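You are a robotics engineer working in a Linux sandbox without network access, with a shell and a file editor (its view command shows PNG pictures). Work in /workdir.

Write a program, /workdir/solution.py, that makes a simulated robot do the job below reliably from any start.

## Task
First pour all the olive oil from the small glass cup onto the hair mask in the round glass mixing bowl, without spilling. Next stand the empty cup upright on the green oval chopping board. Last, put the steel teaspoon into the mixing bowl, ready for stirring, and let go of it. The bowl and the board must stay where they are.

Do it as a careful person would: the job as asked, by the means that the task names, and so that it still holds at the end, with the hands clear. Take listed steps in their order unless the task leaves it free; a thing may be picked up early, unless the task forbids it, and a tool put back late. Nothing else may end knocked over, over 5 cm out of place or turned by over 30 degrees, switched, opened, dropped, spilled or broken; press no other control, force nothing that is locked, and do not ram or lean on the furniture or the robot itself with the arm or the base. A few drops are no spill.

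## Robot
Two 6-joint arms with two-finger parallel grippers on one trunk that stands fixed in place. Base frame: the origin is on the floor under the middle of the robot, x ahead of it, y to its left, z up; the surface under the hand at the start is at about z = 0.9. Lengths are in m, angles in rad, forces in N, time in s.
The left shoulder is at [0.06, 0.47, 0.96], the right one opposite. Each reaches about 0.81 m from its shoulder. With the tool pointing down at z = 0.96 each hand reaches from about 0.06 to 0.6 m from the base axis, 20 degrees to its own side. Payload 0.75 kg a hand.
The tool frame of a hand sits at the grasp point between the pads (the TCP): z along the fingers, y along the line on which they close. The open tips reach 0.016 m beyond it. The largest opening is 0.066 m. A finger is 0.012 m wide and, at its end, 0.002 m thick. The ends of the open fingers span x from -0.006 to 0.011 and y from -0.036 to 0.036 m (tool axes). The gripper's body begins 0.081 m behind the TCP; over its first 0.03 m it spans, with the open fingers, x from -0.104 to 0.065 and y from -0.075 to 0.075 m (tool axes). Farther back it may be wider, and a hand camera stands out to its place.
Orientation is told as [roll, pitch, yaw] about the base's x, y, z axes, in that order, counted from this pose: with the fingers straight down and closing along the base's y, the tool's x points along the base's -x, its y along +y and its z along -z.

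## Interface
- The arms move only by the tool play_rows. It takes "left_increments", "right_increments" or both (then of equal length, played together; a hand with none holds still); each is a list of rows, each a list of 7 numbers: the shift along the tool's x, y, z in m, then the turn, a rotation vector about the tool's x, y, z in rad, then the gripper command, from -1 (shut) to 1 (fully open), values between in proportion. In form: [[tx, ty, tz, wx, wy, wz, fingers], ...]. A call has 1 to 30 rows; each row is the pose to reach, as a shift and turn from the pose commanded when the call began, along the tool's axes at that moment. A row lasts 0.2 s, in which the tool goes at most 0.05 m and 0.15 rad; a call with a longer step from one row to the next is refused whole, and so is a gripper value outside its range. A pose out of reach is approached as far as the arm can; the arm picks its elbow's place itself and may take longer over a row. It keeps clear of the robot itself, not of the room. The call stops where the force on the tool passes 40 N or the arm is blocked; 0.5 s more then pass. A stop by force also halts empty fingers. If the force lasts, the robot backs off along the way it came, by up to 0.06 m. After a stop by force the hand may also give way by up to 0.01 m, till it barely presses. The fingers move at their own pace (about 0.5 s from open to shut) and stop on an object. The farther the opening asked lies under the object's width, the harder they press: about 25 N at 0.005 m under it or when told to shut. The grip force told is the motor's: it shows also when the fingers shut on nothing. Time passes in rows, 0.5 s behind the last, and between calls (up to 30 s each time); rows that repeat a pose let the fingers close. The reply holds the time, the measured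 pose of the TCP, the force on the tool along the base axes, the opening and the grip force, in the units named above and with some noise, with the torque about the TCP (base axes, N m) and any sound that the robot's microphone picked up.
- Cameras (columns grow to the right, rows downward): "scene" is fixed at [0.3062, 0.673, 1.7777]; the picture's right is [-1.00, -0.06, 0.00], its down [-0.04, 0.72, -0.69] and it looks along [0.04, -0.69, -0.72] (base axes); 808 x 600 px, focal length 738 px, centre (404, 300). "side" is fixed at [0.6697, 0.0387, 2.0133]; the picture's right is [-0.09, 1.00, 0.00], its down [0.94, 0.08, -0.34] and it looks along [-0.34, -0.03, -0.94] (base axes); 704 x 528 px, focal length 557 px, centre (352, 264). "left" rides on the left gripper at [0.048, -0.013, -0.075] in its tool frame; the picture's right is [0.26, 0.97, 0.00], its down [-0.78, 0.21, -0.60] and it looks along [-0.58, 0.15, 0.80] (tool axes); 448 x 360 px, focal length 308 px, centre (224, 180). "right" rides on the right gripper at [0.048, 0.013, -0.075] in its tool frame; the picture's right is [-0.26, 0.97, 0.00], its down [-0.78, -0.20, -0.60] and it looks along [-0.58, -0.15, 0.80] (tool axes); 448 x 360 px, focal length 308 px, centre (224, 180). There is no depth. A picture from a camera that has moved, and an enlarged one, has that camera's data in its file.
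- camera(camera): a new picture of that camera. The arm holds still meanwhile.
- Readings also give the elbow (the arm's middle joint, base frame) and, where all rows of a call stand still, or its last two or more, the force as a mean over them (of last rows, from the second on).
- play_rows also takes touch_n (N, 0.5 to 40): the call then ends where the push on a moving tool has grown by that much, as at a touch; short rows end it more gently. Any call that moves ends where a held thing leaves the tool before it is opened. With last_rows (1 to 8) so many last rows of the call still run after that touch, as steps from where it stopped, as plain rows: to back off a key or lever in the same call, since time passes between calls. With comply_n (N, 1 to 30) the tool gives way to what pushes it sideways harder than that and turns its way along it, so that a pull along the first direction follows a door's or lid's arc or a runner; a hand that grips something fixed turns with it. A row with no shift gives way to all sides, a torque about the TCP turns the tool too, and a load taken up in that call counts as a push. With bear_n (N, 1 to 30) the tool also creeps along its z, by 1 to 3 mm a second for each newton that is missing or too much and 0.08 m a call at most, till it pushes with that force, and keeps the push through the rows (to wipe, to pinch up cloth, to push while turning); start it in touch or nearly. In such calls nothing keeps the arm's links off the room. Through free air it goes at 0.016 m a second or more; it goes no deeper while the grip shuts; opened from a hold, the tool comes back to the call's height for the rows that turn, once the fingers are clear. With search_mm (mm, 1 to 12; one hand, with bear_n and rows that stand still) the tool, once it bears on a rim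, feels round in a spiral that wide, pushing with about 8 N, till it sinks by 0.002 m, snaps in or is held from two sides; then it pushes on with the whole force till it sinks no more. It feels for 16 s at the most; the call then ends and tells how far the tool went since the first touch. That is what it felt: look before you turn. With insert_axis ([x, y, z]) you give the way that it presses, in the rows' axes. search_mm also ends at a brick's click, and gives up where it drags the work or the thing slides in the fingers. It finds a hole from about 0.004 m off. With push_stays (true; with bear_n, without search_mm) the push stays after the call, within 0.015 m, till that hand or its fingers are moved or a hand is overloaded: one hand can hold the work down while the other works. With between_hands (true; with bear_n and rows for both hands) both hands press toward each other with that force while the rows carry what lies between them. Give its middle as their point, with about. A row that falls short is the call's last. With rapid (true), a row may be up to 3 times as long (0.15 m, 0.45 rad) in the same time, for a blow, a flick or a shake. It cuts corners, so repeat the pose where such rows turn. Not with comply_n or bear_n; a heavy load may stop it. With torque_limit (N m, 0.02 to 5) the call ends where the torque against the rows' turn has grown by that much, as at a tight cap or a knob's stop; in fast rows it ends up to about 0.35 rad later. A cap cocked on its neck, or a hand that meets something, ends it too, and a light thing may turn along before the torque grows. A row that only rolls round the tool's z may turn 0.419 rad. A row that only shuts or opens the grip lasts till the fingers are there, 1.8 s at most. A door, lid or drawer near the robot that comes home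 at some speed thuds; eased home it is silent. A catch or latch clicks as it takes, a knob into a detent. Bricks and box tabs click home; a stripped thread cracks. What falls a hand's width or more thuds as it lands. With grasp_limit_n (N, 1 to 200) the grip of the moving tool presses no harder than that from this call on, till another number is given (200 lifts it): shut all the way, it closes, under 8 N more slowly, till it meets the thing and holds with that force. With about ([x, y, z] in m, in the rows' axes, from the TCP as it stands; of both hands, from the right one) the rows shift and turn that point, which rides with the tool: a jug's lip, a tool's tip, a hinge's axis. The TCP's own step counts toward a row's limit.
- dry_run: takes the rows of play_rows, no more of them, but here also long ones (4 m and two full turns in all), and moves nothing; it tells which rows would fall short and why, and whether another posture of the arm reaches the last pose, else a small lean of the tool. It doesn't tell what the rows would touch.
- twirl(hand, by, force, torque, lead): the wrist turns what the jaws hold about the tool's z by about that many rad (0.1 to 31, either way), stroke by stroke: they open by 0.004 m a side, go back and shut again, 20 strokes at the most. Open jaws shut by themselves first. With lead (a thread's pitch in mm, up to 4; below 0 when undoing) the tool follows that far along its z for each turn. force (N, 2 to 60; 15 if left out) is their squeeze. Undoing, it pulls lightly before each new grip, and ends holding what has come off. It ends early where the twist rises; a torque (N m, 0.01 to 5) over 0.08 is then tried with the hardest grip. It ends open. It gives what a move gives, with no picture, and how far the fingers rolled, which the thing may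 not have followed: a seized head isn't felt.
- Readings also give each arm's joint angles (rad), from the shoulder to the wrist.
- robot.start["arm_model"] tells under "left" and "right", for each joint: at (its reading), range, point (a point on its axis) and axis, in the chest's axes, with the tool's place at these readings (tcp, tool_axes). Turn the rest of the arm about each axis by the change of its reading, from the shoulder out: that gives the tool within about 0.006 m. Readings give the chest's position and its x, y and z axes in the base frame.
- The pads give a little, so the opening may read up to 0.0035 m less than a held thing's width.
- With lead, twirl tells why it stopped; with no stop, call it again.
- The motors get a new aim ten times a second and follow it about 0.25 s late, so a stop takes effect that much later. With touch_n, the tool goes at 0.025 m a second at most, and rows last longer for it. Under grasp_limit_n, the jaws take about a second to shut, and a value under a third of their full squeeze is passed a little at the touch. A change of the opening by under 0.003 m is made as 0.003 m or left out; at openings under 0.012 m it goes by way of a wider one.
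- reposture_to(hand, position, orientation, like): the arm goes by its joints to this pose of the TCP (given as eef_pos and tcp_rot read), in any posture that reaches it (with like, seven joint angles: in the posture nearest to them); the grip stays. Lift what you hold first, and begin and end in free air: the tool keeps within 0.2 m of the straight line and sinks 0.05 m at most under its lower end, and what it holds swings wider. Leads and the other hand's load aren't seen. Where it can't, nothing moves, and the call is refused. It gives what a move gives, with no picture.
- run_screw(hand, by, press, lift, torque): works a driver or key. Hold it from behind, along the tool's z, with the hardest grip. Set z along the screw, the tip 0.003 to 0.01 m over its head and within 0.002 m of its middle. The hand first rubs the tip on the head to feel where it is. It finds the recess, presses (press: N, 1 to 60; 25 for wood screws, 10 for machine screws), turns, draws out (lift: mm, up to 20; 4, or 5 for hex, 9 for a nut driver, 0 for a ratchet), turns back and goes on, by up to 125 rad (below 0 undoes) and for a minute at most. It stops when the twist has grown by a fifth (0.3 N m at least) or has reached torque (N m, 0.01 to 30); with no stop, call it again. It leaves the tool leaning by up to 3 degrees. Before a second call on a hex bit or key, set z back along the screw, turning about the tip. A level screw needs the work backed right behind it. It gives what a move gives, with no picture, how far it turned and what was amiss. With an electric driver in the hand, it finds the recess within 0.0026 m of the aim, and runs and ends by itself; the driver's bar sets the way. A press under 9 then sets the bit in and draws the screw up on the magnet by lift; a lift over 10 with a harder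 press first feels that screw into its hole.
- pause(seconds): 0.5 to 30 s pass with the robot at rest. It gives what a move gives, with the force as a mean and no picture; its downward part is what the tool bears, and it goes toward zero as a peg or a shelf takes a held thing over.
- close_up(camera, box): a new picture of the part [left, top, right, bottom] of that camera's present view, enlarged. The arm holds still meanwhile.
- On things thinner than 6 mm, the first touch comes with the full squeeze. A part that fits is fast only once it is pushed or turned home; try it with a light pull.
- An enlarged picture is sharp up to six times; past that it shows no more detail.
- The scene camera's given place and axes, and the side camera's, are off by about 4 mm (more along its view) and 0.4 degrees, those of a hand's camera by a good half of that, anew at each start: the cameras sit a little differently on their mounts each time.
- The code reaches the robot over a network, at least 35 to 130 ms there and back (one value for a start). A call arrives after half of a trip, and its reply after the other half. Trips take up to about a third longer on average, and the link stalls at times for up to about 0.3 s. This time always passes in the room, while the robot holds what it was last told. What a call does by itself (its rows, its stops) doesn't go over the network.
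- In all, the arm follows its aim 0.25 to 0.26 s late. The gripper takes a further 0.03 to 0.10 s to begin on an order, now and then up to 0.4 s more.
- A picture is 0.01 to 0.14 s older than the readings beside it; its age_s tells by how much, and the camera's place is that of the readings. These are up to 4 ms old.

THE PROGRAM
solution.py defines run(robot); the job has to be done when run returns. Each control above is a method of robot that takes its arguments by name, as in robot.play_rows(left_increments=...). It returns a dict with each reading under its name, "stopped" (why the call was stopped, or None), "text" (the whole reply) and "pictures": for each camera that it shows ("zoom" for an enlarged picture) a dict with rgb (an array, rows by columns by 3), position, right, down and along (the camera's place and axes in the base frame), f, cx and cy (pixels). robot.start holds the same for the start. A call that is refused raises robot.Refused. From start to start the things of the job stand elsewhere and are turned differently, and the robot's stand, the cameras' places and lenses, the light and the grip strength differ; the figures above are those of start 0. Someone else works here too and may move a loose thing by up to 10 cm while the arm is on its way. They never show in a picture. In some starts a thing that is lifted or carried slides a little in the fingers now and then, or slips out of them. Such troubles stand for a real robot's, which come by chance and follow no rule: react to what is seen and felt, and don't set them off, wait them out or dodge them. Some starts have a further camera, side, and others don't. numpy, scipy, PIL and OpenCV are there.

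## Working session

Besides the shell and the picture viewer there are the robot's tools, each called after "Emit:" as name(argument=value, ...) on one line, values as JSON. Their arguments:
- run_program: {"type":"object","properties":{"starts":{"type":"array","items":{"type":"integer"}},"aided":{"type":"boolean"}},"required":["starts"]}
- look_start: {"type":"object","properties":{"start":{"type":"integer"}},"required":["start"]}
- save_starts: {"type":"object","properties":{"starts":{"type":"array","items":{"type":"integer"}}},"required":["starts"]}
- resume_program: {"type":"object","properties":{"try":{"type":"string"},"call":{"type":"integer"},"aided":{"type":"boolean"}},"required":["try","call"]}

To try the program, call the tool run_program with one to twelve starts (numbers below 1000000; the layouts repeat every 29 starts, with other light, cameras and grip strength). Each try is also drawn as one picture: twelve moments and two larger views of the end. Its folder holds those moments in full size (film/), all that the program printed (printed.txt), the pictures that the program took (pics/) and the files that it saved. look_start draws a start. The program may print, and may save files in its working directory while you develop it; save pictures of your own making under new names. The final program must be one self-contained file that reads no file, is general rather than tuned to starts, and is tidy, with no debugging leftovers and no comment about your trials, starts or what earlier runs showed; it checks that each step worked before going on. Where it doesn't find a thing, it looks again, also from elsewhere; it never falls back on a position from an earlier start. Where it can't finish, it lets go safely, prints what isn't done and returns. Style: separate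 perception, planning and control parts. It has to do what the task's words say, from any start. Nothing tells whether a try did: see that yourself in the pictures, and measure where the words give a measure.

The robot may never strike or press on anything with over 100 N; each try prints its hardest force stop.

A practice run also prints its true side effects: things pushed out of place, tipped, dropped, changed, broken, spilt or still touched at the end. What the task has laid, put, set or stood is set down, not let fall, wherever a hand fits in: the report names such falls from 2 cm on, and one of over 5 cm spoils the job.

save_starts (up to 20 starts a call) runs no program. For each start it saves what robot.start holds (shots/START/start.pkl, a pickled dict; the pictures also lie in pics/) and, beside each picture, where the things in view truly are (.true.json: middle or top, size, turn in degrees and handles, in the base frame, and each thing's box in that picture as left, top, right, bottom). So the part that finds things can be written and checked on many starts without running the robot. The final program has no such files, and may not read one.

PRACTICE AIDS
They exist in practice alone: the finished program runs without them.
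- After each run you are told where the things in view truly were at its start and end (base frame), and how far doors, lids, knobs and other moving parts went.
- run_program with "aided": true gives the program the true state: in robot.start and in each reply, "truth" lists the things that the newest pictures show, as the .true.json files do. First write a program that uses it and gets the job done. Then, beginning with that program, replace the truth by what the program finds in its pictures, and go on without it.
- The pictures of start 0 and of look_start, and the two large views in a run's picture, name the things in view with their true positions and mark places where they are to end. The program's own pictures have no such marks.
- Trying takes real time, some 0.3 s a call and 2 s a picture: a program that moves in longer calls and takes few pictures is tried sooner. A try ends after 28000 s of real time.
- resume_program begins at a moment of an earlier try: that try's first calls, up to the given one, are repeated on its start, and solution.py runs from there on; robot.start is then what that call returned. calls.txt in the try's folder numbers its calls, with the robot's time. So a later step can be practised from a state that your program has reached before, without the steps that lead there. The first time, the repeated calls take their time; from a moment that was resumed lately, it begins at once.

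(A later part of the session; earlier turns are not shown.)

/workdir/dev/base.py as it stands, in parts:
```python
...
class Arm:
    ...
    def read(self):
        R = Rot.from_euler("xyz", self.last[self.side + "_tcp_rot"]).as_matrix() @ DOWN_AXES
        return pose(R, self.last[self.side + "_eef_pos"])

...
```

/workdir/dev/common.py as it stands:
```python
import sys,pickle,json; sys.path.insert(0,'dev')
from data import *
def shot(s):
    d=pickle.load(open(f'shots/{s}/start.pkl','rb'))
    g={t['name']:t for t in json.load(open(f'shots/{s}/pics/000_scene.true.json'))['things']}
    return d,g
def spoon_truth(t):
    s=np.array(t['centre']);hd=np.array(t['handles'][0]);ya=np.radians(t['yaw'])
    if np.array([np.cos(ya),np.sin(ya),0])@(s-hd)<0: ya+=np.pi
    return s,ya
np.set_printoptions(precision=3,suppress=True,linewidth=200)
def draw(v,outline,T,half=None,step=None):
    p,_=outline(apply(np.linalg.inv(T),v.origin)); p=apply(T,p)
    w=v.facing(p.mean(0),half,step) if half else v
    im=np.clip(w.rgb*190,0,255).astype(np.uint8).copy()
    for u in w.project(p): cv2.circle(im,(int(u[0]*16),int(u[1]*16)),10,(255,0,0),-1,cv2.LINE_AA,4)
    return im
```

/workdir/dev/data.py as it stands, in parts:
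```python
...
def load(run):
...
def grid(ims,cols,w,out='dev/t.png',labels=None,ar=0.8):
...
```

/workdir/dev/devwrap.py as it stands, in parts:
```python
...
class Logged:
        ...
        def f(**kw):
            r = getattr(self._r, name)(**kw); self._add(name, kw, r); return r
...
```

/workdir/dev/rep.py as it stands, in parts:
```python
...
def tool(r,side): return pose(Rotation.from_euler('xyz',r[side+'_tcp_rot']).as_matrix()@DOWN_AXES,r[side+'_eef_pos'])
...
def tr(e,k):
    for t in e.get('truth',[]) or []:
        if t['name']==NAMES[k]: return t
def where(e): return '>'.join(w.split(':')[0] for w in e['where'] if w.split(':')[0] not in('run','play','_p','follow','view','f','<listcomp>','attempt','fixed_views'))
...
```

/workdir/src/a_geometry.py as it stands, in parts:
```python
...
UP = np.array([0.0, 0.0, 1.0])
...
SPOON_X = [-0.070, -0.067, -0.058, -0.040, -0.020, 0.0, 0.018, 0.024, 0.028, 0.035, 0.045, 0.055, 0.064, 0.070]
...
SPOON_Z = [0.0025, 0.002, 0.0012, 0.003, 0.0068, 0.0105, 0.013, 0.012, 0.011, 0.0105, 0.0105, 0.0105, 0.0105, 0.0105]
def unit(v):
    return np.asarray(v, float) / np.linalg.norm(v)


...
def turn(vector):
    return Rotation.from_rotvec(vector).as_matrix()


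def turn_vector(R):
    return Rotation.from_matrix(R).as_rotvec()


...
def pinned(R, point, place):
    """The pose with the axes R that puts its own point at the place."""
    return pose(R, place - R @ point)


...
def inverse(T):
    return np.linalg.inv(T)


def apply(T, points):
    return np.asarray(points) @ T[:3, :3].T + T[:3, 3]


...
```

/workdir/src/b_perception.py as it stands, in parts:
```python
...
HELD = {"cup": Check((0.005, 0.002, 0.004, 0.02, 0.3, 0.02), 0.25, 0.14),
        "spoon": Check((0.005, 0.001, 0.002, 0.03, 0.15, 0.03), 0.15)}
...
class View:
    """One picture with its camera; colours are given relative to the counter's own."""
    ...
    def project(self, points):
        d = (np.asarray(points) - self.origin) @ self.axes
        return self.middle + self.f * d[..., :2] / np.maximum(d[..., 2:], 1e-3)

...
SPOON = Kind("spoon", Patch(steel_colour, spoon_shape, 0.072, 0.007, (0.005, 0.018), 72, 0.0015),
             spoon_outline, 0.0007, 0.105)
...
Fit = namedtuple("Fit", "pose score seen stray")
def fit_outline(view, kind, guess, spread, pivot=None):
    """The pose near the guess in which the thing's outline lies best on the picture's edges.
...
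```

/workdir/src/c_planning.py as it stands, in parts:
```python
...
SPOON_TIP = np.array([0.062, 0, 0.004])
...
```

Emit:
run_program(starts=[116,121,125,111], aided=true)

```text
start 116: the program ran to its end; ended at 1361 s after 1004 calls; force stops 0; side effects: none; picture: runs/031_start116/film.png
truly, at the start (base frame, m): small glass cup middle [0.392, 0.056, 0.925], turned -1.0 degrees; glass mixing bowl middle [0.424, -0.084, 0.936], turned 3.0 degrees; green chopping board top [0.485, 0.24, 0.905], turned 0.0 degrees; teaspoon middle [0.443, -0.383, 0.907], turned -7.0 degrees; probe thermometer middle [0.525, -0.64, 0.907], turned -90.0 degrees; piece of avocado middle [0.571, 0.516, 0.917], turned -150.0 degrees; piece of avocado middle [0.565, 0.563, 0.915], turned -70.0 degrees; inner ring knob middle [0.621, -0.444, 0.958], turned to 0.0 degrees (shut 0.0, open 150.0); oval chopping board middle [0.47, 0.238, 0.902], turned 0.0 degrees; piece of avocado middle [0.605, 0.545, 0.917], turned -15.0 degrees; side plate middle [0.6, 0.54, 0.91], turned -90.0 degrees; piece of avocado middle [0.622, 0.505, 0.917], turned 60.0 degrees; piece of avocado middle [0.614, 0.583, 0.919], turned 140.0 degrees; piece of avocado middle [0.646, 0.535, 0.917], turned -80.0 degrees; slice of banana middle [0.554, 0.734, 0.915], turned 63.0 degrees; outer ring knob middle [0.591, -0.742, 0.958], turned to 0.0 degrees (shut 0.0, open 150.0)
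truly, at the end (base frame, m): small glass cup middle [0.392, 0.056, 0.925], turned -1.0 degrees; glass mixing bowl middle [0.424, -0.084, 0.936], turned 3.0 degrees; green chopping board top [0.485, 0.24, 0.905], turned 0.0 degrees; teaspoon middle [0.361, -0.38, 0.907], turned 6.0 degrees; probe thermometer middle [0.525, -0.64, 0.907], turned -90.0 degrees; piece of avocado middle [0.571, 0.516, 0.917], turned -150.0 degrees; piece of avocado middle [0.565, 0.563, 0.915], turned -70.0 degrees; inner ring knob middle [0.621, -0.444, 0.958], turned to 0.0 degrees (shut 0.0, open 150.0); oval chopping board middle [0.47, 0.238, 0.902], turned 0.0 degrees; piece of avocado middle [0.605, 0.545, 0.917], turned -15.0 degrees; side plate middle [0.6, 0.54, 0.91], turned -90.0 degrees; piece of avocado middle [0.622, 0.505, 0.917], turned 60.0 degrees; piece of avocado middle [0.614, 0.583, 0.919], turned 140.0 degrees; piece of avocado middle [0.646, 0.535, 0.917], turned -80.0 degrees; slice of banana middle [0.554, 0.734, 0.915], turned 63.0 degrees; outer ring knob middle [0.591, -0.742, 0.958], turned to 0.0 degrees (shut 0.0, open 150.0)
truly, parts that move: inner ring knob turns from 0 (shut) to 150 (open) degrees: 0 at the start, 0 to 0 on the way, 0 at the end; outer ring knob turns from 0 (shut) to 150 (open) degrees: 0 at the start, 0 to 0 on the way, 0 at the end
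trouble at 119 the spoon slipped out of the fingers
trouble at 151 the fingers did not close on the spoon as they should
trouble at 197 the fingers did not close on the spoon as they should
trouble at 230 the fingers did not close on the spoon as they should
trouble at 272 the fingers did not close on the spoon as they should
trouble at 296 the fingers did not close on the spoon as they should
trouble at 331 the fingers did not close on the spoon as they should
trouble at 459 the spoon slipped out of the fingers
trouble at 713 the spoon slipped out of the fingers

start 121: the program ran to its end; ended at 646 s after 570 calls; force stops 0; side effects: none; picture: runs/031_start121/film.png
truly, at the start (base frame, m): small glass cup middle [0.43, 0.095, 0.925], turned 104.0 degrees; glass mixing bowl middle [0.446, -0.093, 0.936], turned 86.0 degrees; green chopping board top [0.485, 0.29, 0.905], turned 0.0 degrees; teaspoon middle [0.393, -0.262, 0.907], turned -144.0 degrees; probe thermometer middle [0.525, -0.59, 0.907], turned -90.0 degrees; oval chopping board middle [0.47, 0.288, 0.902], turned 0.0 degrees; piece of avocado middle [0.571, 0.566, 0.917], turned -150.0 degrees; inner ring knob middle [0.621, -0.394, 0.958], turned to 0.0 degrees (shut 0.0, open 150.0); piece of avocado middle [0.565, 0.613, 0.915], turned -70.0 degrees; side plate middle [0.6, 0.59, 0.91], turned -90.0 degrees; piece of avocado middle [0.605, 0.595, 0.917], turned -15.0 degrees; piece of avocado middle [0.622, 0.555, 0.917], turned 60.0 degrees; outer ring knob middle [0.591, -0.692, 0.958], turned to 0.0 degrees (shut 0.0, open 150.0); piece of avocado middle [0.614, 0.633, 0.919], turned 140.0 degrees; piece of avocado middle [0.646, 0.585, 0.917], turned -80.0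 degrees
truly, at the end (base frame, m): small glass cup middle [0.43, 0.095, 0.925], turned 104.0 degrees; glass mixing bowl middle [0.446, -0.093, 0.936], turned 86.0 degrees; green chopping board top [0.485, 0.29, 0.905], turned 0.0 degrees; teaspoon middle [0.419, -0.249, 0.907], turned -153.0 degrees; probe thermometer middle [0.525, -0.59, 0.907], turned -90.0 degrees; oval chopping board middle [0.47, 0.288, 0.902], turned 0.0 degrees; piece of avocado middle [0.571, 0.566, 0.917], turned -150.0 degrees; inner ring knob middle [0.621, -0.394, 0.958], turned to 0.0 degrees (shut 0.0, open 150.0); piece of avocado middle [0.565, 0.613, 0.915], turned -70.0 degrees; side plate middle [0.6, 0.59, 0.91], turned -90.0 degrees; piece of avocado middle [0.605, 0.595, 0.917], turned -15.0 degrees; piece of avocado middle [0.622, 0.555, 0.917], turned 60.0 degrees; piece of avocado middle [0.614, 0.633, 0.919], turned 140.0 degrees; piece of avocado middle [0.646, 0.585, 0.917], turned -80.0 degrees
truly, parts that move: inner ring knob turns from 0 (shut) to 150 (open) degrees: 0 at the start, 0 to 0 on the way, 0 at the end; outer ring knob turns from 0 (shut) to 150 (open) degrees: 0 at the start, 0 to 0 on the way, 0 at the end
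trouble at 433 the spoon slipped out of the fingers
trouble at 526 the spoon slipped out of the fingers
trouble at 569 not square
FAILED 4 not square

start 125: the program ran to its end; ended at 255 s after 188 calls; force stops 0; side effects: none; picture: runs/031_start125/film.png
truly, at the start (base frame, m): small glass cup middle [0.488, 0.11, 0.925], turned 21.0 degrees; glass mixing bowl middle [0.476, -0.039, 0.936], turned 90.0 degrees; green chopping board top [0.535, 0.29, 0.905], turned 0.0 degrees; teaspoon middle [0.533, -0.318, 0.907], turned -162.0 degrees; probe thermometer middle [0.575, -0.59, 0.907], turned -90.0 degrees; oval chopping board middle [0.52, 0.288, 0.902], turned 0.0 degrees; piece of avocado middle [0.621, 0.566, 0.917], turned -150.0 degrees; piece of avocado middle [0.615, 0.613, 0.915], turned -70.0 degrees; inner ring knob middle [0.671, -0.394, 0.958], turned to 0.0 degrees (shut 0.0, open 150.0); side plate middle [0.65, 0.59, 0.91], turned -90.0 degrees; piece of avocado middle [0.655, 0.595, 0.917], turned -15.0 degrees; piece of avocado middle [0.672, 0.555, 0.917], turned 60.0 degrees
truly, at the end (base frame, m): small glass cup middle [0.488, 0.11, 0.925], turned 21.0 degrees; glass mixing bowl middle [0.476, -0.039, 0.936], turned 90.0 degrees; green chopping board top [0.535, 0.29, 0.905], turned 0.0 degrees; teaspoon middle [0.583, -0.316, 0.907], turned -156.0 degrees; probe thermometer middle [0.575, -0.59, 0.907], turned -90.0 degrees; oval chopping board middle [0.52, 0.288, 0.902], turned 0.0 degrees; piece of avocado middle [0.621, 0.566, 0.917], turned -150.0 degrees; piece of avocado middle [0.615, 0.613, 0.915], turned -70.0 degrees; inner ring knob middle [0.671, -0.394, 0.958], turned to 0.0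 degrees (shut 0.0, open 150.0); side plate middle [0.65, 0.59, 0.91], turned -90.0 degrees; piece of avocado middle [0.655, 0.595, 0.917], turned -15.0 degrees; piece of avocado middle [0.672, 0.555, 0.917], turned 60.0 degrees
truly, parts that move: inner ring knob turns from 0 (shut) to 150 (open) degrees: 0 at the start, 0 to 0 on the way, 0 at the end
trouble at 154 the fingers did not close on the spoon as they should
trouble at 187 not square
FAILED 2 not square

start 111: the program ran to its end; ended at 1016 s after 852 calls; force stops 0; side effects: none; picture: runs/031_start111/film.png
truly, at the start (base frame, m): small glass cup middle [0.391, 0.166, 0.925], turned -49.0 degrees; glass mixing bowl middle [0.412, -0.02, 0.936], turned -24.0 degrees; green chopping board top [0.485, 0.39, 0.905], turned 0.0 degrees; teaspoon middle [0.401, -0.235, 0.907], turned 171.0 degrees; oval chopping board middle [0.47, 0.388, 0.902], turned 0.0 degrees; probe thermometer middle [0.525, -0.49, 0.907], turned -90.0 degrees; outer ring knob middle [0.591, -0.592, 0.958], turned to 0.0 degrees (shut 0.0, open 150.0); piece of avocado middle [0.571, 0.666, 0.917], turned -150.0 degrees; inner ring knob middle [0.621, -0.294, 0.958], turned to 0.0 degrees (shut 0.0, open 150.0); piece of avocado middle [0.565, 0.713, 0.915], turned -70.0 degrees; piece of avocado middle [0.622, 0.655, 0.917], turned 60.0 degrees; side plate middle [0.6, 0.69, 0.91], turned -90.0 degrees; piece of avocado middle [0.605, 0.695, 0.917], turned -15.0 degrees
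truly, at the end (base frame, m): small glass cup middle [0.391, 0.166, 0.925], turned -49.0 degrees; glass mixing bowl middle [0.412, -0.02, 0.936], turned -24.0 degrees; green chopping board top [0.485, 0.39, 0.905], turned 0.0 degrees; teaspoon middle [0.432, -0.229, 0.907], turned 167.0 degrees; oval chopping board middle [0.47, 0.388, 0.902], turned 0.0 degrees; probe thermometer middle [0.525, -0.49, 0.907], turned -90.0 degrees; outer ring knob middle [0.591, -0.592, 0.958], turned to 0.0 degrees (shut 0.0, open 150.0); piece of avocado middle [0.571, 0.666, 0.917], turned -150.0 degrees; inner ring knob middle [0.621, -0.294, 0.958], turned to 0.0 degrees (shut 0.0, open 150.0); piece of avocado middle [0.565, 0.713, 0.915], turned -70.0 degrees; piece of avocado middle [0.622, 0.655, 0.917], turned 60.0 degrees; side plate middle [0.6, 0.69, 0.91], turned -90.0 degrees; piece of avocado middle [0.605, 0.695, 0.917], turned -15.0 degrees
truly, parts that move: outer ring knob turns from 0 (shut) to 150 (open) degrees: 0 at the start, 0 to 0 on the way, 0 at the end; inner ring knob turns from 0 (shut) to 150 (open) degrees: 0 at the start, 0 to 0 on the way, 0 at the end
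trouble at 138 the spoon slipped out of the fingers
trouble at 167 the spoon slipped out of the fingers
trouble at 288 the spoon slipped out of the fingers
trouble at 328 the fingers did not close on the spoon as they should
trouble at 444 the spoon slipped out of the fingers
```

```bash
cd /workdir; cat > dev/t_hang.py <<'EOF'
import sys,glob,re
exec(open('dev/rep.py').read().split("if __name__")[0])
S=[]
for d in sorted(glob.glob('runs/0*/log.pkl')):
    if d[5:8]<'018' or d[5:8]=='027': continue
    L=pickle.load(open(d,'rb'))
    if 'where' not in L[-1]: continue
    idx=[i for i,e in enumerate(L) if 'test' in e or where(e).endswith('check_hold') and e['kw'].get('camera')=='right' and e['fits']]
    if not idx: continue
    L=load(d[:-8])
    for i in idx:
        e=L[i]; prev=[x for x in L[:i] if 'aim' in x][-1]; T=tool(prev,'right')
        guess=e['test'][0]@e['test'][1] if 'test' in e else e['fits'][0]['guess']
        t=tr(prev,'spoon')
        if not t: continue
        c=np.array(t['centre']); ax=unit(c-np.array(t['handles'][0]))
        a=guess[:3,:3].T@ax; piv=np.degrees(np.arctan2(-a[2],a[0])); sl=(c-T[:3,3])@ax-(guess[:3,3]-T[:3,3])@guess[:3,0]
        S.append(dict(run=d[5:-8],i=i,top=T[2,3]>1.045 and 'low' not in ' '.join(e['notes']),pic=e['pictures']['right'],T=T,guess=guess,piv=piv,slide=sl,w=prev['right_grip_width'],tilt=t['tilt'],fixed=[L[j]['pictures'] for j in (i-2,i-1) if L[j]['kw'].get('camera') in('scene','side')]))
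pickle.dump(S,open('dev/holds.pkl','wb')); print(len(S))
EOF
python3 dev/t_hang.py; cat > dev/t_hang2.py <<'EOF'
import sys
exec(open('dev/rep.py').read().split("if __name__")[0])
S=pickle.load(open('dev/holds.pkl','rb'))
for s in S:
    if abs(s['piv'])<15 and abs(s['slide'])<.012: continue
    v=View(s['pic']); f=fit_outline(v,SPOON,s['guess'],HELD['spoon'].spread,s['T']); g=fit_outline(v,SPOON,s['guess'],(.002,.0005,.001,.01,.02,.01),s['T'])
    D=inverse(s['guess'])@f.pose
    print(s['run'],s['i'],'top' if s['top'] else 'low','piv %.0f slide %.0f w%.1f'%(s['piv'],s['slide']*1000,s['w']*1000),'| %.2f %.2f piv %.0f slide %.0f | tight %.2f'%(f.score,f.seen,np.degrees(turn_vector(D[:3,:3])[1]),D[0,3]*1000,g.score))
EOF
python3 dev/t_hang2.py
```

```text
200
019_start45 92 low piv 15 slide 19 w6.4 | 0.27 0.52 piv 5 slide -3 | tight 0.24
019_start47 26 low piv -0 slide 37 w8.2 | 0.37 0.38 piv -22 slide 14 | tight 0.24
020_start47 459 low piv 27 slide 7 w5.5 | 0.18 0.20 piv 10 slide -3 | tight 0.14
029_start120 319 top piv 74 slide 37 w5.8 | 0.20 0.30 piv -4 slide 0 | tight 0.14
030_start116 35 top piv -8 slide 13 w6.1 | 0.34 0.37 piv 2 slide -1 | tight 0.34
030_start122 139 low piv 68 slide 50 w8.1 | 0.24 0.40 piv 1 slide -6 | tight 0.12
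030_start122 143 top piv 67 slide 48 w8.1 | 0.18 0.54 piv 12 slide -8 | tight 0.06
030_start122 223 low piv 39 slide 4 w5.2 | 0.37 0.40 piv 8 slide -6 | tight 0.31
030_start122 227 top piv 36 slide 2 w5.2 | 0.32 0.42 piv 21 slide -9 | tight 0.19
030_start122 309 low piv 40 slide 25 w6.7 | 0.36 0.30 piv 6 slide 3 | tight 0.23
030_start122 313 top piv 39 slide 24 w6.7 | 0.30 0.47 piv 2 slide -4 | tight 0.17
031_start111 200 low piv -0 slide 24 w7.6 | 0.38 0.36 piv -22 slide 10 | tight 0.29
031_start111 204 top piv -3 slide 23 w7.6 | 0.32 0.36 piv -9 slide 5 | tight 0.31
031_start111 479 low piv 0 slide 18 w6.8 | 0.32 0.34 piv -6 slide 6 | tight 0.28
031_start111 483 top piv -0 slide 18 w6.8 | 0.34 0.35 piv -4 slide 3 | tight 0.31
031_start111 585 low piv 22 slide 41 w7.9 | 0.24 0.35 piv -7 slide 6 | tight 0.20
031_start111 589 top piv 26 slide 37 w7.6 | 0.20 0.32 piv 3 slide -2 | tight 0.19
031_start111 676 low piv 56 slide 28 w6.5 | 0.34 0.39 piv 22 slide -4 | tight 0.24
031_start111 680 top piv 52 slide 27 w6.5 | 0.27 0.29 piv -3 slide -3 | tight 0.25
031_start111 796 low piv 56 slide 42 w7.6 | 0.30 0.36 piv 20 slide -4 | tight 0.22
031_start111 800 top piv 55 slide 42 w7.6 | 0.18 0.42 piv -7 slide -6 | tight 0.16
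031_start116 35 top piv -7 slide 14 w6.3 | 0.37 0.36 piv -5 slide 3 | tight 0.36
031_start116 374 low piv 0 slide 40 w0.0 | 0.13 0.19 piv 10 slide -2 | tight 0.06
031_start116 379 top piv 134 slide 15 w0.0 | 0.07 0.22 piv 6 slide -9 | tight 0.01
031_start116 508 low piv 42 slide 21 w1.7 | 0.21 0.21 piv -2 slide 8 | tight 0.19
031_start116 513 top piv 39 slide 29 w1.7 | 0.11 0.21 piv -1 slide 1 | tight 0.11
031_start116 629 low piv 31 slide 33 w6.8 | 0.28 0.34 piv 9 slide -1 | tight 0.23
031_start116 634 top piv 26 slide 39 w6.8 | 0.27 0.51 piv 6 slide -3 | tight 0.23
031_start116 755 low piv 21 slide 54 w8.4 | 0.28 0.31 piv -8 slide 6 | tight 0.23
031_start116 760 top piv 16 slide 61 w8.4 | 0.25 0.37 piv -5 slide 4 | tight 0.21
031_start116 847 low piv 71 slide 27 w6.5 | 0.23 0.35 piv -5 slide -2 | tight 0.15
031_start116 852 top piv 65 slide 36 w6.7 | 0.25 0.46 piv 5 slide -13 | tight 0.20
031_start116 942 low piv 55 slide 46 w7.6 | 0.27 0.34 piv -9 slide 4 | tight 0.14
031_start116 947 top piv 49 slide 54 w7.8 | 0.17 0.50 piv 7 slide -14 | tight 0.14
031_start121 128 low piv 74 slide 52 w8.0 | 0.24 0.38 piv 17 slide -6 | tight 0.08
031_start121 132 top piv 75 slide 52 w8.0 | 0.15 0.55 piv -14 slide 1 | tight 0.10
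031_start121 218 low piv 51 slide 8 w5.6 | 0.30 0.51 piv 7 slide -14 | tight 0.26
031_start121 222 top piv 52 slide 9 w5.6 | 0.29 0.45 piv 16 slide -15 | tight 0.22
031_start121 304 low piv 44 slide 23 w6.4 | 0.32 0.45 piv 5 slide -2 | tight 0.23
031_start121 308 top piv 45 slide 25 w6.4 | 0.34 0.45 piv 4 slide -2 | tight 0.25
031_start121 390 low piv 22 slide 47 w8.0 | 0.26 0.35 piv -9 slide 9 | tight 0.17
031_start121 394 top piv 38 slide 51 w8.0 | 0.19 0.45 piv 6 slide 3 | tight 0.09
031_start121 484 low piv 21 slide 46 w8.0 | 0.29 0.30 piv -11 slide 11 | tight 0.06
031_start121 488 top piv 24 slide 46 w8.0 | 0.36 0.31 piv -19 slide 8 | tight 0.10
031_start125 115 low piv 78 slide 45 w7.7 | 0.13 0.27 piv -6 slide 3 | tight 0.08
031_start125 119 top piv 75 slide 46 w7.7 | 0.29 0.43 piv -36 slide -7 | tight 0.09
```

```bash
cd /workdir; cat > dev/t_hang3.py <<'EOF'
import sys
exec(open('dev/rep.py').read().split("if __name__")[0])
S=pickle.load(open('dev/holds.pkl','rb'))
bad=[s for s in S if s['top'] and s['w']>.003 and (abs(s['piv'])>15 or abs(s['slide'])>.016)]
good=[s for s in S if s['top'] and s['w']>.003 and abs(s['piv'])<15 and abs(s['slide'])<.016]
print(len(bad),len(good))
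ims=[];lab=[]
for s in bad[:18:2]+good[::16]:
    ims.append(s['pic']['rgb']); lab.append('p%.0f s%.0f'%(s['piv'],s['slide']*1000))
    p=s['fixed'][0]['scene']; v=View(p); u=v.project(s['T'][:3,3]-.03*UP).astype(int); ims.append(np.ascontiguousarray(p['rgb'][u[1]-64:u[1]+64,u[0]-80:u[0]+80])); lab.append('')
grid(ims,6,320,labels=lab)
EOF
python3 dev/t_hang3.py
```

```text
19 47
```

View /workdir/dev/t.png

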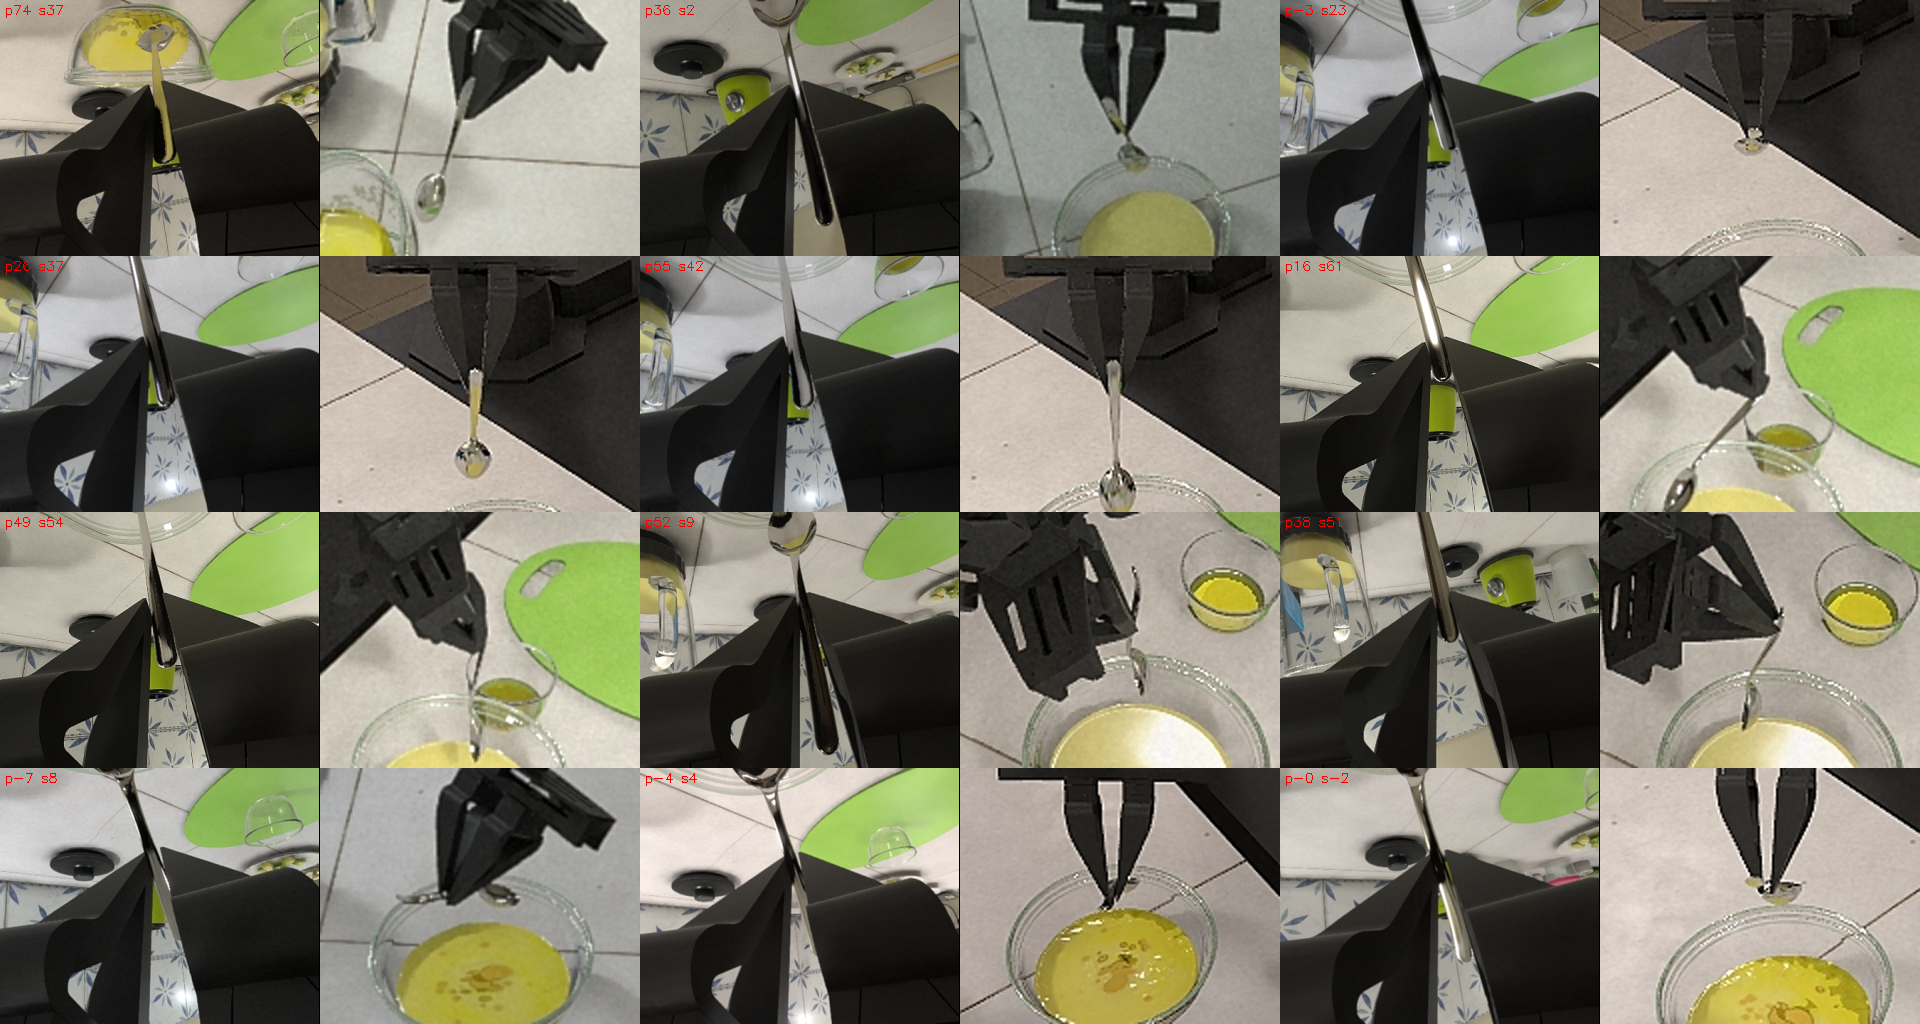

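```bash
cd /workdir; cat > dev/t_hang4.py <<'EOF'
import sys,time
exec(open('dev/rep.py').read().split("if __name__")[0])
S=pickle.load(open('dev/holds.pkl','rb'))
top=[s for s in S if s['top'] and s['w']>.003 and s['fixed']]
isbad=lambda s: abs(s['piv'])>15 or abs(s['slide'])>.016
def hangs(T,guess):
    x=apply(inverse(guess),T[:3,3])[0]; p=np.array([x,0,np.interp(x,SPOON_X,SPOON_Z)])
    for th,sl in product((0,.4,.8,1.2),(0,.022,.044)):
        yield (th,sl),guess@pinned(turn([0,th,0]),p-[sl,0,0],p)
R=[]
for s in sorted(top,key=lambda s:-isbad(s))[int(sys.argv[1])::2]:
    o={}
    for cam,p in [(c,p) for f in s['fixed'] for c,p in f.items()]+[('hand',s['pic'])]:
        v=View(p); sp=(.008,.004,.008,.05,.15,.06) if cam!='hand' else (.007,.001,.004,.03,.15,.03)
        o[cam]=[(k,fit_outline(v,SPOON,g,sp,s['T'])) for k,g in hangs(s['T'],s['guess'])]
    R.append((dict((k,v) for k,v in s.items() if k not in('pic','fixed')),{c:[(k,tuple(f)) for k,f in v] for c,v in o.items()}))
pickle.dump(R,open(f'/tmp/h{sys.argv[1]}.pkl','wb'))
EOF
time (OMP_NUM_THREADS=1 python3 dev/t_hang4.py 0 & OMP_NUM_THREADS=1 python3 dev/t_hang4.py 1; wait); cat > dev/t_hang5.py <<'EOF'
exec(open('dev/rep.py').read().split("if __name__")[0])
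R=sum((pickle.load(open(f'/tmp/h{k}.pkl','rb')) for k in (0,1)),[])
isbad=lambda s: abs(s['piv'])>15 or abs(s['slide'])>.016
for s,o in sorted(R,key=lambda r:-isbad(r[0])):
    out='%-13s p%3.0f s%3.0f'%(s['run'],s['piv'],s['slide']*1000)
    for c in ('hand','scene','side'):
        if c not in o: out+=' | '+' '*27; continue
        F=[(k,Fit(*f)) for k,f in o[c]]; m=lambda f:f.score*f.seen
        n=F[0][1]; k,b=max(F[1:],key=lambda x:m(x[1])); D=inverse(s['guess'])@b.pose
        out+=' | %.2f/%.2f %.2f/%.2f p%3.0f t%3.0f'%(n.score,n.seen,b.score,b.seen,np.degrees(turn_vector(D[:3,:3])[1]),1000*np.linalg.norm(apply(D,SPOON_TIP)-SPOON_TIP))
    print(out)
EOF
python3 dev/t_hang5.py
```

```text
Traceback (most recent call last):
  File "/workdir/dev/t_hang4.py", line 11, in <module>
    for s in sorted(top,key=lambda s:-isbad(s))[int(sys.argv[1])::2]:
             ~~~~~~^^^^^^^^^^^^^^^^^^^^^^^^^^^^
  File "/workdir/dev/t_hang4.py", line 11, in <lambda>
    for s in sorted(top,key=lambda s:-isbad(s))[int(sys.argv[1])::2]:
                                     ^^^^^^^^^
TypeError: The numpy boolean negative, the `-` operator, is not supported, use the `~` operator or the logical_not function instead.
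Traceback (most recent call last):
  File "/workdir/dev/t_hang4.py", line 11, in <module>
    for s in sorted(top,key=lambda s:-isbad(s))[int(sys.argv[1])::2]:
             ~~~~~~^^^^^^^^^^^^^^^^^^^^^^^^^^^^
  File "/workdir/dev/t_hang4.py", line 11, in <lambda>
    for s in sorted(top,key=lambda s:-isbad(s))[int(sys.argv[1])::2]:
                                     ^^^^^^^^^
TypeError: The numpy boolean negative, the `-` operator, is not supported, use the `~` operator or the logical_not function instead.

real	0m0.614s
user	0m0.802s
sys	0m0.311s
Traceback (most recent call last):
  File "/workdir/dev/t_hang5.py", line 2, in <module>
    R=sum((pickle.load(open(f'/tmp/h{k}.pkl','rb')) for k in (0,1)),[])
  File "/workdir/dev/t_hang5.py", line 2, in <genexpr>
    R=sum((pickle.load(open(f'/tmp/h{k}.pkl','rb')) for k in (0,1)),[])
                       ~~~~^^^^^^^^^^^^^^^^^^^^^^^
FileNotFoundError: [Errno 2] No such file or directory: '/tmp/h0.pkl'
```

```bash
cd /workdir; sed -i 's/-isbad(s)/not isbad(s)/' dev/t_hang4.py; sed -i 's/-isbad(r\[0\])/not isbad(r[0])/' dev/t_hang5.py; time (OMP_NUM_THREADS=1 python3 dev/t_hang4.py 0 & OMP_NUM_THREADS=1 python3 dev/t_hang4.py 1; wait); python3 dev/t_hang5.py
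```

```text
029_start120  p 74 s 37 | 0.20/0.31 0.29/0.71 p 74 t119 | 0.10/1.00 0.27/0.87 p 74 t111 | 0.07/0.49 0.28/0.94 p 74 t104
030_start122  p 36 s  2 | 0.32/0.41 0.34/0.49 p 37 t 52 | 0.24/0.74 0.23/0.93 p 42 t 58 | 0.14/0.33 0.24/0.90 p 50 t 77
031_start111  p -3 s 23 | 0.33/0.36 0.28/0.54 p 70 t115 | 0.19/0.91 0.27/0.84 p  4 t 57 | 0.32/0.33 0.24/0.75 p 53 t103
031_start111  p 26 s 37 | 0.20/0.32 0.23/0.68 p 77 t117 | 0.39/0.45 0.33/0.82 p 28 t 75 | 0.22/0.44 0.30/0.83 p 50 t 82
031_start111  p 55 s 42 | 0.17/0.44 0.29/0.50 p 63 t 98 | 0.23/0.75 0.32/0.90 p 52 t103 | 0.15/0.46 0.25/1.00 p 53 t 85
031_start116  p 16 s 61 | 0.24/0.38 0.18/0.78 p 75 t 90 | 0.09/0.95 0.26/0.85 p 17 t 75 | 0.11/0.51 0.19/0.98 p 58 t 79
031_start116  p 49 s 54 | 0.18/0.49 0.31/0.45 p 54 t 93 | 0.07/0.97 0.18/1.00 p 76 t111 | 0.10/0.52 0.23/0.86 p 50 t 88
031_start121  p 52 s  9 | 0.30/0.45 0.39/0.49 p 49 t 71 | 0.08/0.66 0.24/0.98 p 54 t 69 | 0.18/0.68 0.23/1.00 p 52 t 72
031_start121  p 38 s 51 | 0.25/0.40 0.26/0.55 p 70 t124 | 0.08/0.83 0.29/0.96 p 39 t 60 | 0.19/0.92 0.26/1.00 p 40 t 54
031_start125  p 75 s 46 | 0.28/0.45 0.36/0.62 p 77 t116 | 0.35/0.26 0.23/0.94 p 75 t121 | 0.13/0.33 0.27/0.92 p 55 t 82
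030_start122  p 67 s 48 | 0.20/0.53 0.38/0.68 p 71 t119 | 0.10/1.00 0.23/0.95 p 71 t117 | 0.09/0.39 0.28/0.84 p 60 t107
030_start122  p 39 s 24 | 0.31/0.46 0.28/0.51 p 70 t115 | 0.26/0.88 0.22/0.97 p 42 t 69 | 0.09/0.41 0.25/0.95 p 56 t 82
031_start111  p -0 s 18 | 0.36/0.34 0.32/0.56 p 67 t113 | 0.56/0.35 0.36/0.55 p -5 t 44 | 0.25/0.35 0.19/0.96 p 48 t101
031_start111  p 52 s 27 | 0.25/0.32 0.29/0.55 p 68 t117 | 0.24/0.83 0.31/0.77 p 53 t 90 | 0.20/0.24 0.28/0.93 p 52 t 81
031_start116  p 26 s 39 | 0.27/0.55 0.30/0.55 p 59 t103 | 0.07/0.75 0.28/0.71 p 25 t 62 | 0.17/0.50 0.23/0.90 p 46 t 67
031_start116  p 65 s 36 | 0.26/0.46 0.35/0.82 p 68 t100 | 0.09/0.90 0.16/1.00 p 76 t112 | 0.13/0.53 0.21/0.95 p 66 t 88
031_start121  p 75 s 52 | 0.14/0.58 0.34/0.63 p 74 t126 | 0.09/0.55 0.19/0.92 p 74 t115 | 0.29/0.40 0.26/0.94 p 47 t 66
031_start121  p 45 s 25 | 0.34/0.46 0.21/0.79 p 79 t130 | 0.08/0.58 0.24/1.00 p 45 t 68 | 0.24/0.94 0.25/1.00 p 44 t 66
031_start121  p 24 s 46 | 0.35/0.33 0.25/0.47 p 68 t 90 | 0.27/0.78 0.28/0.79 p 25 t 48 | 0.20/0.95 0.25/0.96 p 40 t 54
018_start23   p -1 s -5 | 0.29/0.21 0.14/0.77 p 81 t125 | 0.31/0.61 0.30/0.63 p  1 t 11 | 0.34/0.45 0.32/0.62 p 44 t 59
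018_start28   p  3 s -2 | 0.39/0.43 0.39/0.43 p 10 t 21 | 0.22/1.00 0.25/0.86 p 13 t 37 | 0.23/0.61 0.23/0.85 p 43 t 77
018_start5    p -3 s -3 | 0.42/0.36 0.23/0.83 p 77 t123 | 0.21/1.00 0.34/0.77 p -3 t 49 | 0.25/0.55 0.23/0.95 p 35 t 68
021_start61   p -5 s -2 | 0.42/0.30 0.33/0.40 p 34 t 61 | 0.30/0.60 0.31/0.59 p  2 t  9 | 0.19/0.75 0.20/0.97 p 41 t 74
021_start65   p  7 s -4 | 0.42/0.35 0.40/0.40 p 10 t 23 | 0.19/1.00 0.25/1.00 p 15 t 25 | 0.26/0.58 0.31/0.65 p 41 t 48
021_start72   p -1 s  5 | 0.37/0.40 0.23/0.75 p 66 t104 | 0.29/0.84 0.30/0.83 p -0 t 20 | 0.37/0.51 0.24/0.99 p 53 t111
022_start105  p -1 s -3 | 0.36/0.35 0.36/0.35 p  7 t 12 | 0.25/0.97 0.29/0.92 p -3 t 14 |                            
022_start107  p -3 s  4 | 0.40/0.37 0.37/0.38 p  5 t 13 | 0.31/0.57 0.32/0.56 p  1 t 10 |                            
024_start101  p -3 s  2 | 0.40/0.36 0.38/0.37 p  4 t 10 | 0.29/0.57 0.20/0.94 p 23 t 70 |                            
024_start103  p  1 s -2 | 0.37/0.35 0.36/0.36 p  4 t 13 | 0.21/1.00 0.25/0.95 p  9 t 38 |                            
028_start110  p  2 s -5 | 0.37/0.33 0.35/0.37 p  9 t 18 | 0.18/1.00 0.31/0.94 p  8 t  8 |                            
028_start112  p -5 s -0 | 0.37/0.37 0.25/0.57 p 68 t119 | 0.26/0.66 0.20/1.00 p 19 t 74 |                            
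028_start114  p  2 s -8 | 0.37/0.39 0.36/0.40 p  7 t 16 | 0.23/0.87 0.32/0.85 p 14 t 42 |                            
028_start116  p -8 s  9 | 0.37/0.38 0.32/0.44 p 43 t 74 | 0.28/0.84 0.28/0.84 p -0 t 21 |                            
028_start118  p -1 s -1 | 0.40/0.35 0.38/0.38 p 14 t 23 | 0.34/0.55 0.33/0.56 p  1 t 12 |                            
029_start112  p -5 s -1 | 0.37/0.38 0.28/0.55 p 67 t119 | 0.28/0.65 0.20/1.00 p 19 t 73 | 0.18/0.83 0.28/0.69 p 45 t 54
029_start121  p -1 s  1 | 0.39/0.37 0.35/0.45 p 33 t 60 | 0.33/0.48 0.33/0.48 p -1 t  8 | 0.24/0.83 0.24/0.94 p 46 t 75
029_start123  p 10 s -3 | 0.39/0.35 0.39/0.35 p  2 t  8 | 0.31/0.84 0.32/0.83 p 10 t  8 | 0.50/0.35 0.47/0.45 p 45 t 58
029_start124  p -5 s  0 | 0.35/0.38 0.22/0.82 p 70 t117 | 0.18/1.00 0.24/1.00 p  9 t 60 | 0.31/0.20 0.31/0.70 p 48 t 83
030_start116  p -8 s 13 | 0.38/0.34 0.30/0.58 p 59 t 91 | 0.28/0.85 0.28/0.85 p -5 t 27 | 0.28/0.37 0.23/0.90 p 58 t 99
030_start122  p  2 s -1 | 0.40/0.39 0.23/0.85 p 89 t128 | 0.24/0.93 0.26/0.95 p 20 t 32 | 0.28/0.45 0.23/0.91 p 34 t 66
031_start111  p -2 s -7 | 0.39/0.35 0.40/0.35 p  7 t 15 | 0.29/0.75 0.33/0.64 p -0 t 19 | 0.26/0.43 0.28/0.77 p 48 t 79
031_start121  p  1 s -4 | 0.39/0.43 0.38/0.44 p  9 t 25 | 0.27/0.56 0.27/0.56 p  4 t  9 | 0.29/0.54 0.23/0.91 p 46 t 76
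018_start0    p -7 s  8 | 0.39/0.38 0.31/0.53 p 60 t113 | 0.26/0.60 0.21/1.00 p  6 t 56 | 0.24/0.49 0.22/0.92 p 41 t 64
018_start25   p  2 s  4 | 0.33/0.38 0.35/0.38 p 10 t 16 | 0.21/0.78 0.21/0.81 p  2 t 22 | 0.28/0.62 0.46/0.52 p 43 t 46
018_start44   p  3 s  7 | 0.38/0.37 0.38/0.38 p  9 t 19 | 0.26/0.64 0.26/0.66 p  4 t 31 | 0.21/0.95 0.26/0.85 p 25 t 68
021_start54   p -1 s -1 | 0.39/0.32 0.21/0.73 p 81 t123 | 0.28/0.70 0.27/0.71 p -0 t 14 | 0.24/0.18 0.27/0.77 p 75 t 94
021_start62   p  1 s  2 | 0.37/0.34 0.19/0.75 p 80 t 92 | 0.27/0.81 0.27/0.81 p  4 t 10 | 0.28/0.71 0.45/0.52 p 42 t 48
021_start71   p  0 s -1 | 0.34/0.39 0.20/0.77 p 69 t118 | 0.30/0.55 0.30/0.55 p  1 t  6 | 0.26/0.75 0.27/0.69 p 26 t 55
022_start104  p  1 s  3 | 0.41/0.39 0.36/0.44 p 37 t 61 | 0.23/0.54 0.21/0.85 p 74 t110 |                            
022_start106  p -3 s  9 | 0.38/0.27 0.31/0.42 p 49 t 77 | 0.17/1.00 0.27/0.95 p  7 t  7 |                            
022_start108  p -4 s  4 | 0.36/0.32 0.32/0.41 p 28 t 50 | 0.19/0.92 0.34/0.71 p 13 t 14 |                            
024_start102  p -0 s  4 | 0.35/0.32 0.20/0.66 p 68 t116 | 0.18/1.00 0.26/1.00 p 14 t 37 |                            
025_start106  p -4 s  4 | 0.36/0.38 0.31/0.50 p 45 t 77 | 0.25/1.00 0.25/1.00 p  6 t  6 |                            
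028_start111  p -2 s -5 | 0.40/0.36 0.38/0.39 p  7 t 19 | 0.17/0.97 0.28/0.97 p  9 t 20 |                            
028_start113  p -2 s -3 | 0.38/0.35 0.20/0.78 p 69 t122 | 0.22/1.00 0.31/0.93 p  1 t 52 |                            
028_start115  p  1 s -3 | 0.34/0.35 0.26/0.57 p 76 t 95 | 0.33/0.42 0.26/0.68 p 22 t 38 |                            
028_start117  p -3 s -4 | 0.40/0.34 0.21/0.75 p 65 t 97 | 0.15/1.00 0.19/0.95 p 27 t 43 |                            
028_start119  p -2 s  1 | 0.39/0.34 0.27/0.50 p 72 t120 | 0.16/0.11 0.16/0.52 p 21 t 64 |                            
029_start113  p -0 s -2 | 0.32/0.36 0.33/0.36 p  6 t 12 | 0.21/1.00 0.36/0.82 p -0 t 51 | 0.28/0.46 0.25/0.86 p 55 t 81
029_start122  p  2 s  1 | 0.38/0.40 0.38/0.41 p  9 t 21 | 0.21/0.97 0.24/0.91 p 32 t 75 | 0.34/0.42 0.26/0.83 p 37 t 67
029_start124  p -4 s  0 | 0.41/0.36 0.39/0.38 p  8 t 19 | 0.17/1.00 0.25/0.99 p  6 t 54 | 0.26/0.21 0.33/0.79 p 59 t 91
029_start125  p -2 s -2 | 0.40/0.39 0.40/0.39 p  1 t  6 | 0.30/0.66 0.30/0.66 p -3 t  8 | 0.24/0.73 0.21/0.93 p 52 t 95
030_start120  p  9 s 10 | 0.38/0.32 0.36/0.38 p 31 t 56 | 0.27/0.69 0.29/0.78 p 10 t 47 | 0.31/0.50 0.25/0.65 p 10 t 53
031_start111  p  2 s -9 | 0.41/0.38 0.40/0.39 p  6 t 16 | 0.38/0.61 0.37/0.59 p -4 t 60 | 0.28/0.59 0.25/0.85 p 47 t 83
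031_start116  p -7 s 14 | 0.37/0.37 0.22/0.79 p 75 t123 | 0.30/0.85 0.30/0.85 p -3 t 28 | 0.26/0.42 0.27/0.62 p 48 t 54
031_start125  p  0 s -4 | 0.39/0.39 0.40/0.39 p  6 t 13 | 0.32/0.65 0.32/0.65 p  2 t  9 | 0.22/0.74 0.22/0.94 p 52 t 94
real	5m47.175s
user	10m54.159s
sys	0m21.590s
```

```bash
cd /workdir; cat > dev/t_hang6.py <<'EOF'
import sys,time
exec(open('dev/rep.py').read().split("if __name__")[0])
S=pickle.load(open('dev/holds.pkl','rb'))
top=[s for s in S if s['top'] and s['w']>.003]
isbad=lambda s: abs(s['piv'])>15 or abs(s['slide'])>.016
def hangs(T,guess):
    x=apply(inverse(guess),T[:3,3])[0]; p=np.array([x,0,np.interp(x,SPOON_X,SPOON_Z)])
    for th,sl in product((0,.45,.9,1.3),(0,.02,.04)):
        yield (th,sl),guess@pinned(turn([0,th,0]),p-[sl,0,0],p)
R=[]; K=SPOON._replace(step=float(sys.argv[1]))
for s in top:
    v=View(s['pic'])
    R.append((dict((k,v) for k,v in s.items() if k not in('pic','fixed')),[(k,tuple(fit_outline(v,K,g,HELD['spoon'].spread,s['T']))) for k,g in hangs(s['T'],s['guess'])]))
pickle.dump(R,open(f'/tmp/g{sys.argv[1]}.pkl','wb'))
EOF
time (OMP_NUM_THREADS=1 python3 dev/t_hang6.py 0.0007 & OMP_NUM_THREADS=1 python3 dev/t_hang6.py 0.00045; wait); cat > dev/t_hang7.py <<'EOF'
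exec(open('dev/rep.py').read().split("if __name__")[0])
isbad=lambda s: abs(s['piv'])>15 or abs(s['slide'])>.016
A,B=(pickle.load(open(f'/tmp/g{k}.pkl','rb')) for k in ('0.0007','0.00045'))
G=[]
for (s,a),(_,b) in sorted(zip(A,B),key=lambda r:not isbad(r[0][0])):
    out='%-13s p%3.0f s%3.0f'%(s['run'],s['piv'],s['slide']*1000); d=[]
    for o in (a,b):
        F=[Fit(*f) for k,f in o]; tip=lambda f:np.linalg.norm(apply(inverse(s['guess'])@f.pose,SPOON_TIP)-SPOON_TIP)
        n=F[0]; x=max([f for f in F if tip(f)>.04 and f.seen>.25],key=lambda f:f.score); D=inverse(s['guess'])@x.pose
        out+=' | %.2f/%.2f %.2f/%.2f p%3.0f t%3.0f  %+.2f'%(n.score,n.seen,x.score,x.seen,np.degrees(turn_vector(D[:3,:3])[1]),1000*tip(x),x.score-n.score); d.append(x.score-n.score)
    if isbad(s): print(out)
    else: G.append((max(d),out))
print()
for g in sorted(G)[-10:]: print(g[1])
EOF
python3 dev/t_hang7.py
```

```text
029_start120  p 74 s 37 | 0.20/0.30 0.29/0.69 p 74 t121  +0.09 | 0.20/0.34 0.27/0.69 p 74 t121  +0.07
030_start122  p 67 s 48 | 0.18/0.54 0.37/0.67 p 71 t115  +0.19 | 0.14/0.58 0.35/0.70 p 70 t114  +0.21
030_start122  p 36 s  2 | 0.32/0.42 0.36/0.47 p 36 t 50  +0.04 | 0.31/0.30 0.35/0.36 p 34 t 47  +0.04
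030_start122  p 39 s 24 | 0.30/0.47 0.31/0.36 p 33 t 53  +0.01 | 0.29/0.54 0.31/0.39 p 26 t 43  +0.03
031_start111  p -3 s 23 | 0.32/0.36 0.35/0.29 p 35 t 66  +0.03 | 0.25/0.35 0.34/0.26 p 19 t 45  +0.09
031_start111  p -0 s 18 | 0.34/0.35 0.33/0.52 p 61 t102  -0.01 | 0.29/0.38 0.35/0.32 p 21 t 47  +0.07
031_start111  p 26 s 37 | 0.20/0.32 0.29/0.39 p 56 t 96  +0.10 | 0.21/0.41 0.32/0.27 p 32 t 60  +0.11
031_start111  p 52 s 27 | 0.27/0.29 0.32/0.46 p 65 t107  +0.05 | 0.21/0.24 0.34/0.42 p 54 t 76  +0.13
031_start111  p 55 s 42 | 0.18/0.42 0.32/0.43 p 58 t 97  +0.15 | 0.16/0.44 0.31/0.46 p 58 t 96  +0.16
031_start116  p 26 s 39 | 0.27/0.51 0.32/0.35 p 28 t 57  +0.05 | 0.23/0.56 0.36/0.30 p 28 t 57  +0.13
031_start116  p 16 s 61 | 0.25/0.37 0.29/0.26 p 25 t 57  +0.04 | 0.20/0.37 0.32/0.26 p 27 t 59  +0.12
031_start116  p 65 s 36 | 0.25/0.46 0.36/0.78 p 68 t100  +0.10 | 0.26/0.58 0.34/0.82 p 65 t101  +0.08
031_start116  p 49 s 54 | 0.17/0.50 0.32/0.44 p 53 t 93  +0.15 | 0.21/0.40 0.33/0.44 p 63 t104  +0.12
031_start121  p 75 s 52 | 0.15/0.55 0.34/0.57 p 76 t120  +0.19 | 0.14/0.58 0.33/0.58 p 74 t118  +0.18
031_start121  p 52 s  9 | 0.29/0.45 0.40/0.50 p 50 t 71  +0.11 | 0.14/0.21 0.30/0.54 p 57 t 75  +0.16
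031_start121  p 45 s 25 | 0.34/0.45 0.35/0.36 p 43 t 71  +0.01 | 0.13/0.23 0.28/0.41 p 53 t 92  +0.15
031_start121  p 38 s 51 | 0.19/0.45 0.33/0.25 p  8 t 42  +0.14 | 0.15/0.48 0.27/0.31 p 32 t 61  +0.12
031_start121  p 24 s 46 | 0.36/0.31 0.25/0.45 p 74 t113  -0.11 | 0.26/0.38 0.28/0.26 p 55 t 91  +0.02
031_start125  p 75 s 46 | 0.29/0.43 0.36/0.62 p 77 t117  +0.07 | 0.09/0.43 0.34/0.66 p 77 t117  +0.25

028_start119  p -2 s  1 | 0.39/0.34 0.36/0.32 p 25 t 42  -0.03 | 0.33/0.34 0.26/0.29 p 36 t 69  -0.08
022_start106  p -3 s  9 | 0.37/0.27 0.34/0.35 p 38 t 61  -0.03 | 0.33/0.28 0.30/0.35 p 32 t 51  -0.03
031_start116  p -7 s 14 | 0.37/0.36 0.35/0.30 p 23 t 49  -0.03 | 0.35/0.34 0.30/0.32 p 22 t 49  -0.06
029_start123  p 10 s -3 | 0.39/0.35 0.35/0.28 p 36 t 72  -0.04 | 0.34/0.35 0.32/0.32 p 24 t 42  -0.02
028_start116  p -8 s  9 | 0.37/0.37 0.34/0.33 p 27 t 47  -0.03 | 0.33/0.35 0.31/0.35 p 25 t 44  -0.02
021_start72   p -1 s  5 | 0.37/0.39 0.32/0.45 p 34 t 59  -0.06 | 0.30/0.40 0.28/0.46 p 34 t 58  -0.02
021_start65   p  7 s -4 | 0.43/0.35 0.36/0.42 p 34 t 59  -0.07 | 0.34/0.36 0.33/0.35 p 29 t 49  -0.01
030_start120  p  9 s 10 | 0.37/0.33 0.37/0.35 p 33 t 56  -0.00 | 0.37/0.35 0.33/0.35 p 27 t 45  -0.03
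021_start62   p  1 s  2 | 0.36/0.35 0.35/0.33 p 26 t 45  -0.01 | 0.32/0.37 0.33/0.34 p 25 t 43  +0.01
030_start116  p -8 s 13 | 0.34/0.37 0.36/0.36 p 28 t 47  +0.02 | 0.34/0.35 0.31/0.32 p 18 t 42  -0.03
real	5m38.527s
user	9m13.250s
sys	0m21.445s
```

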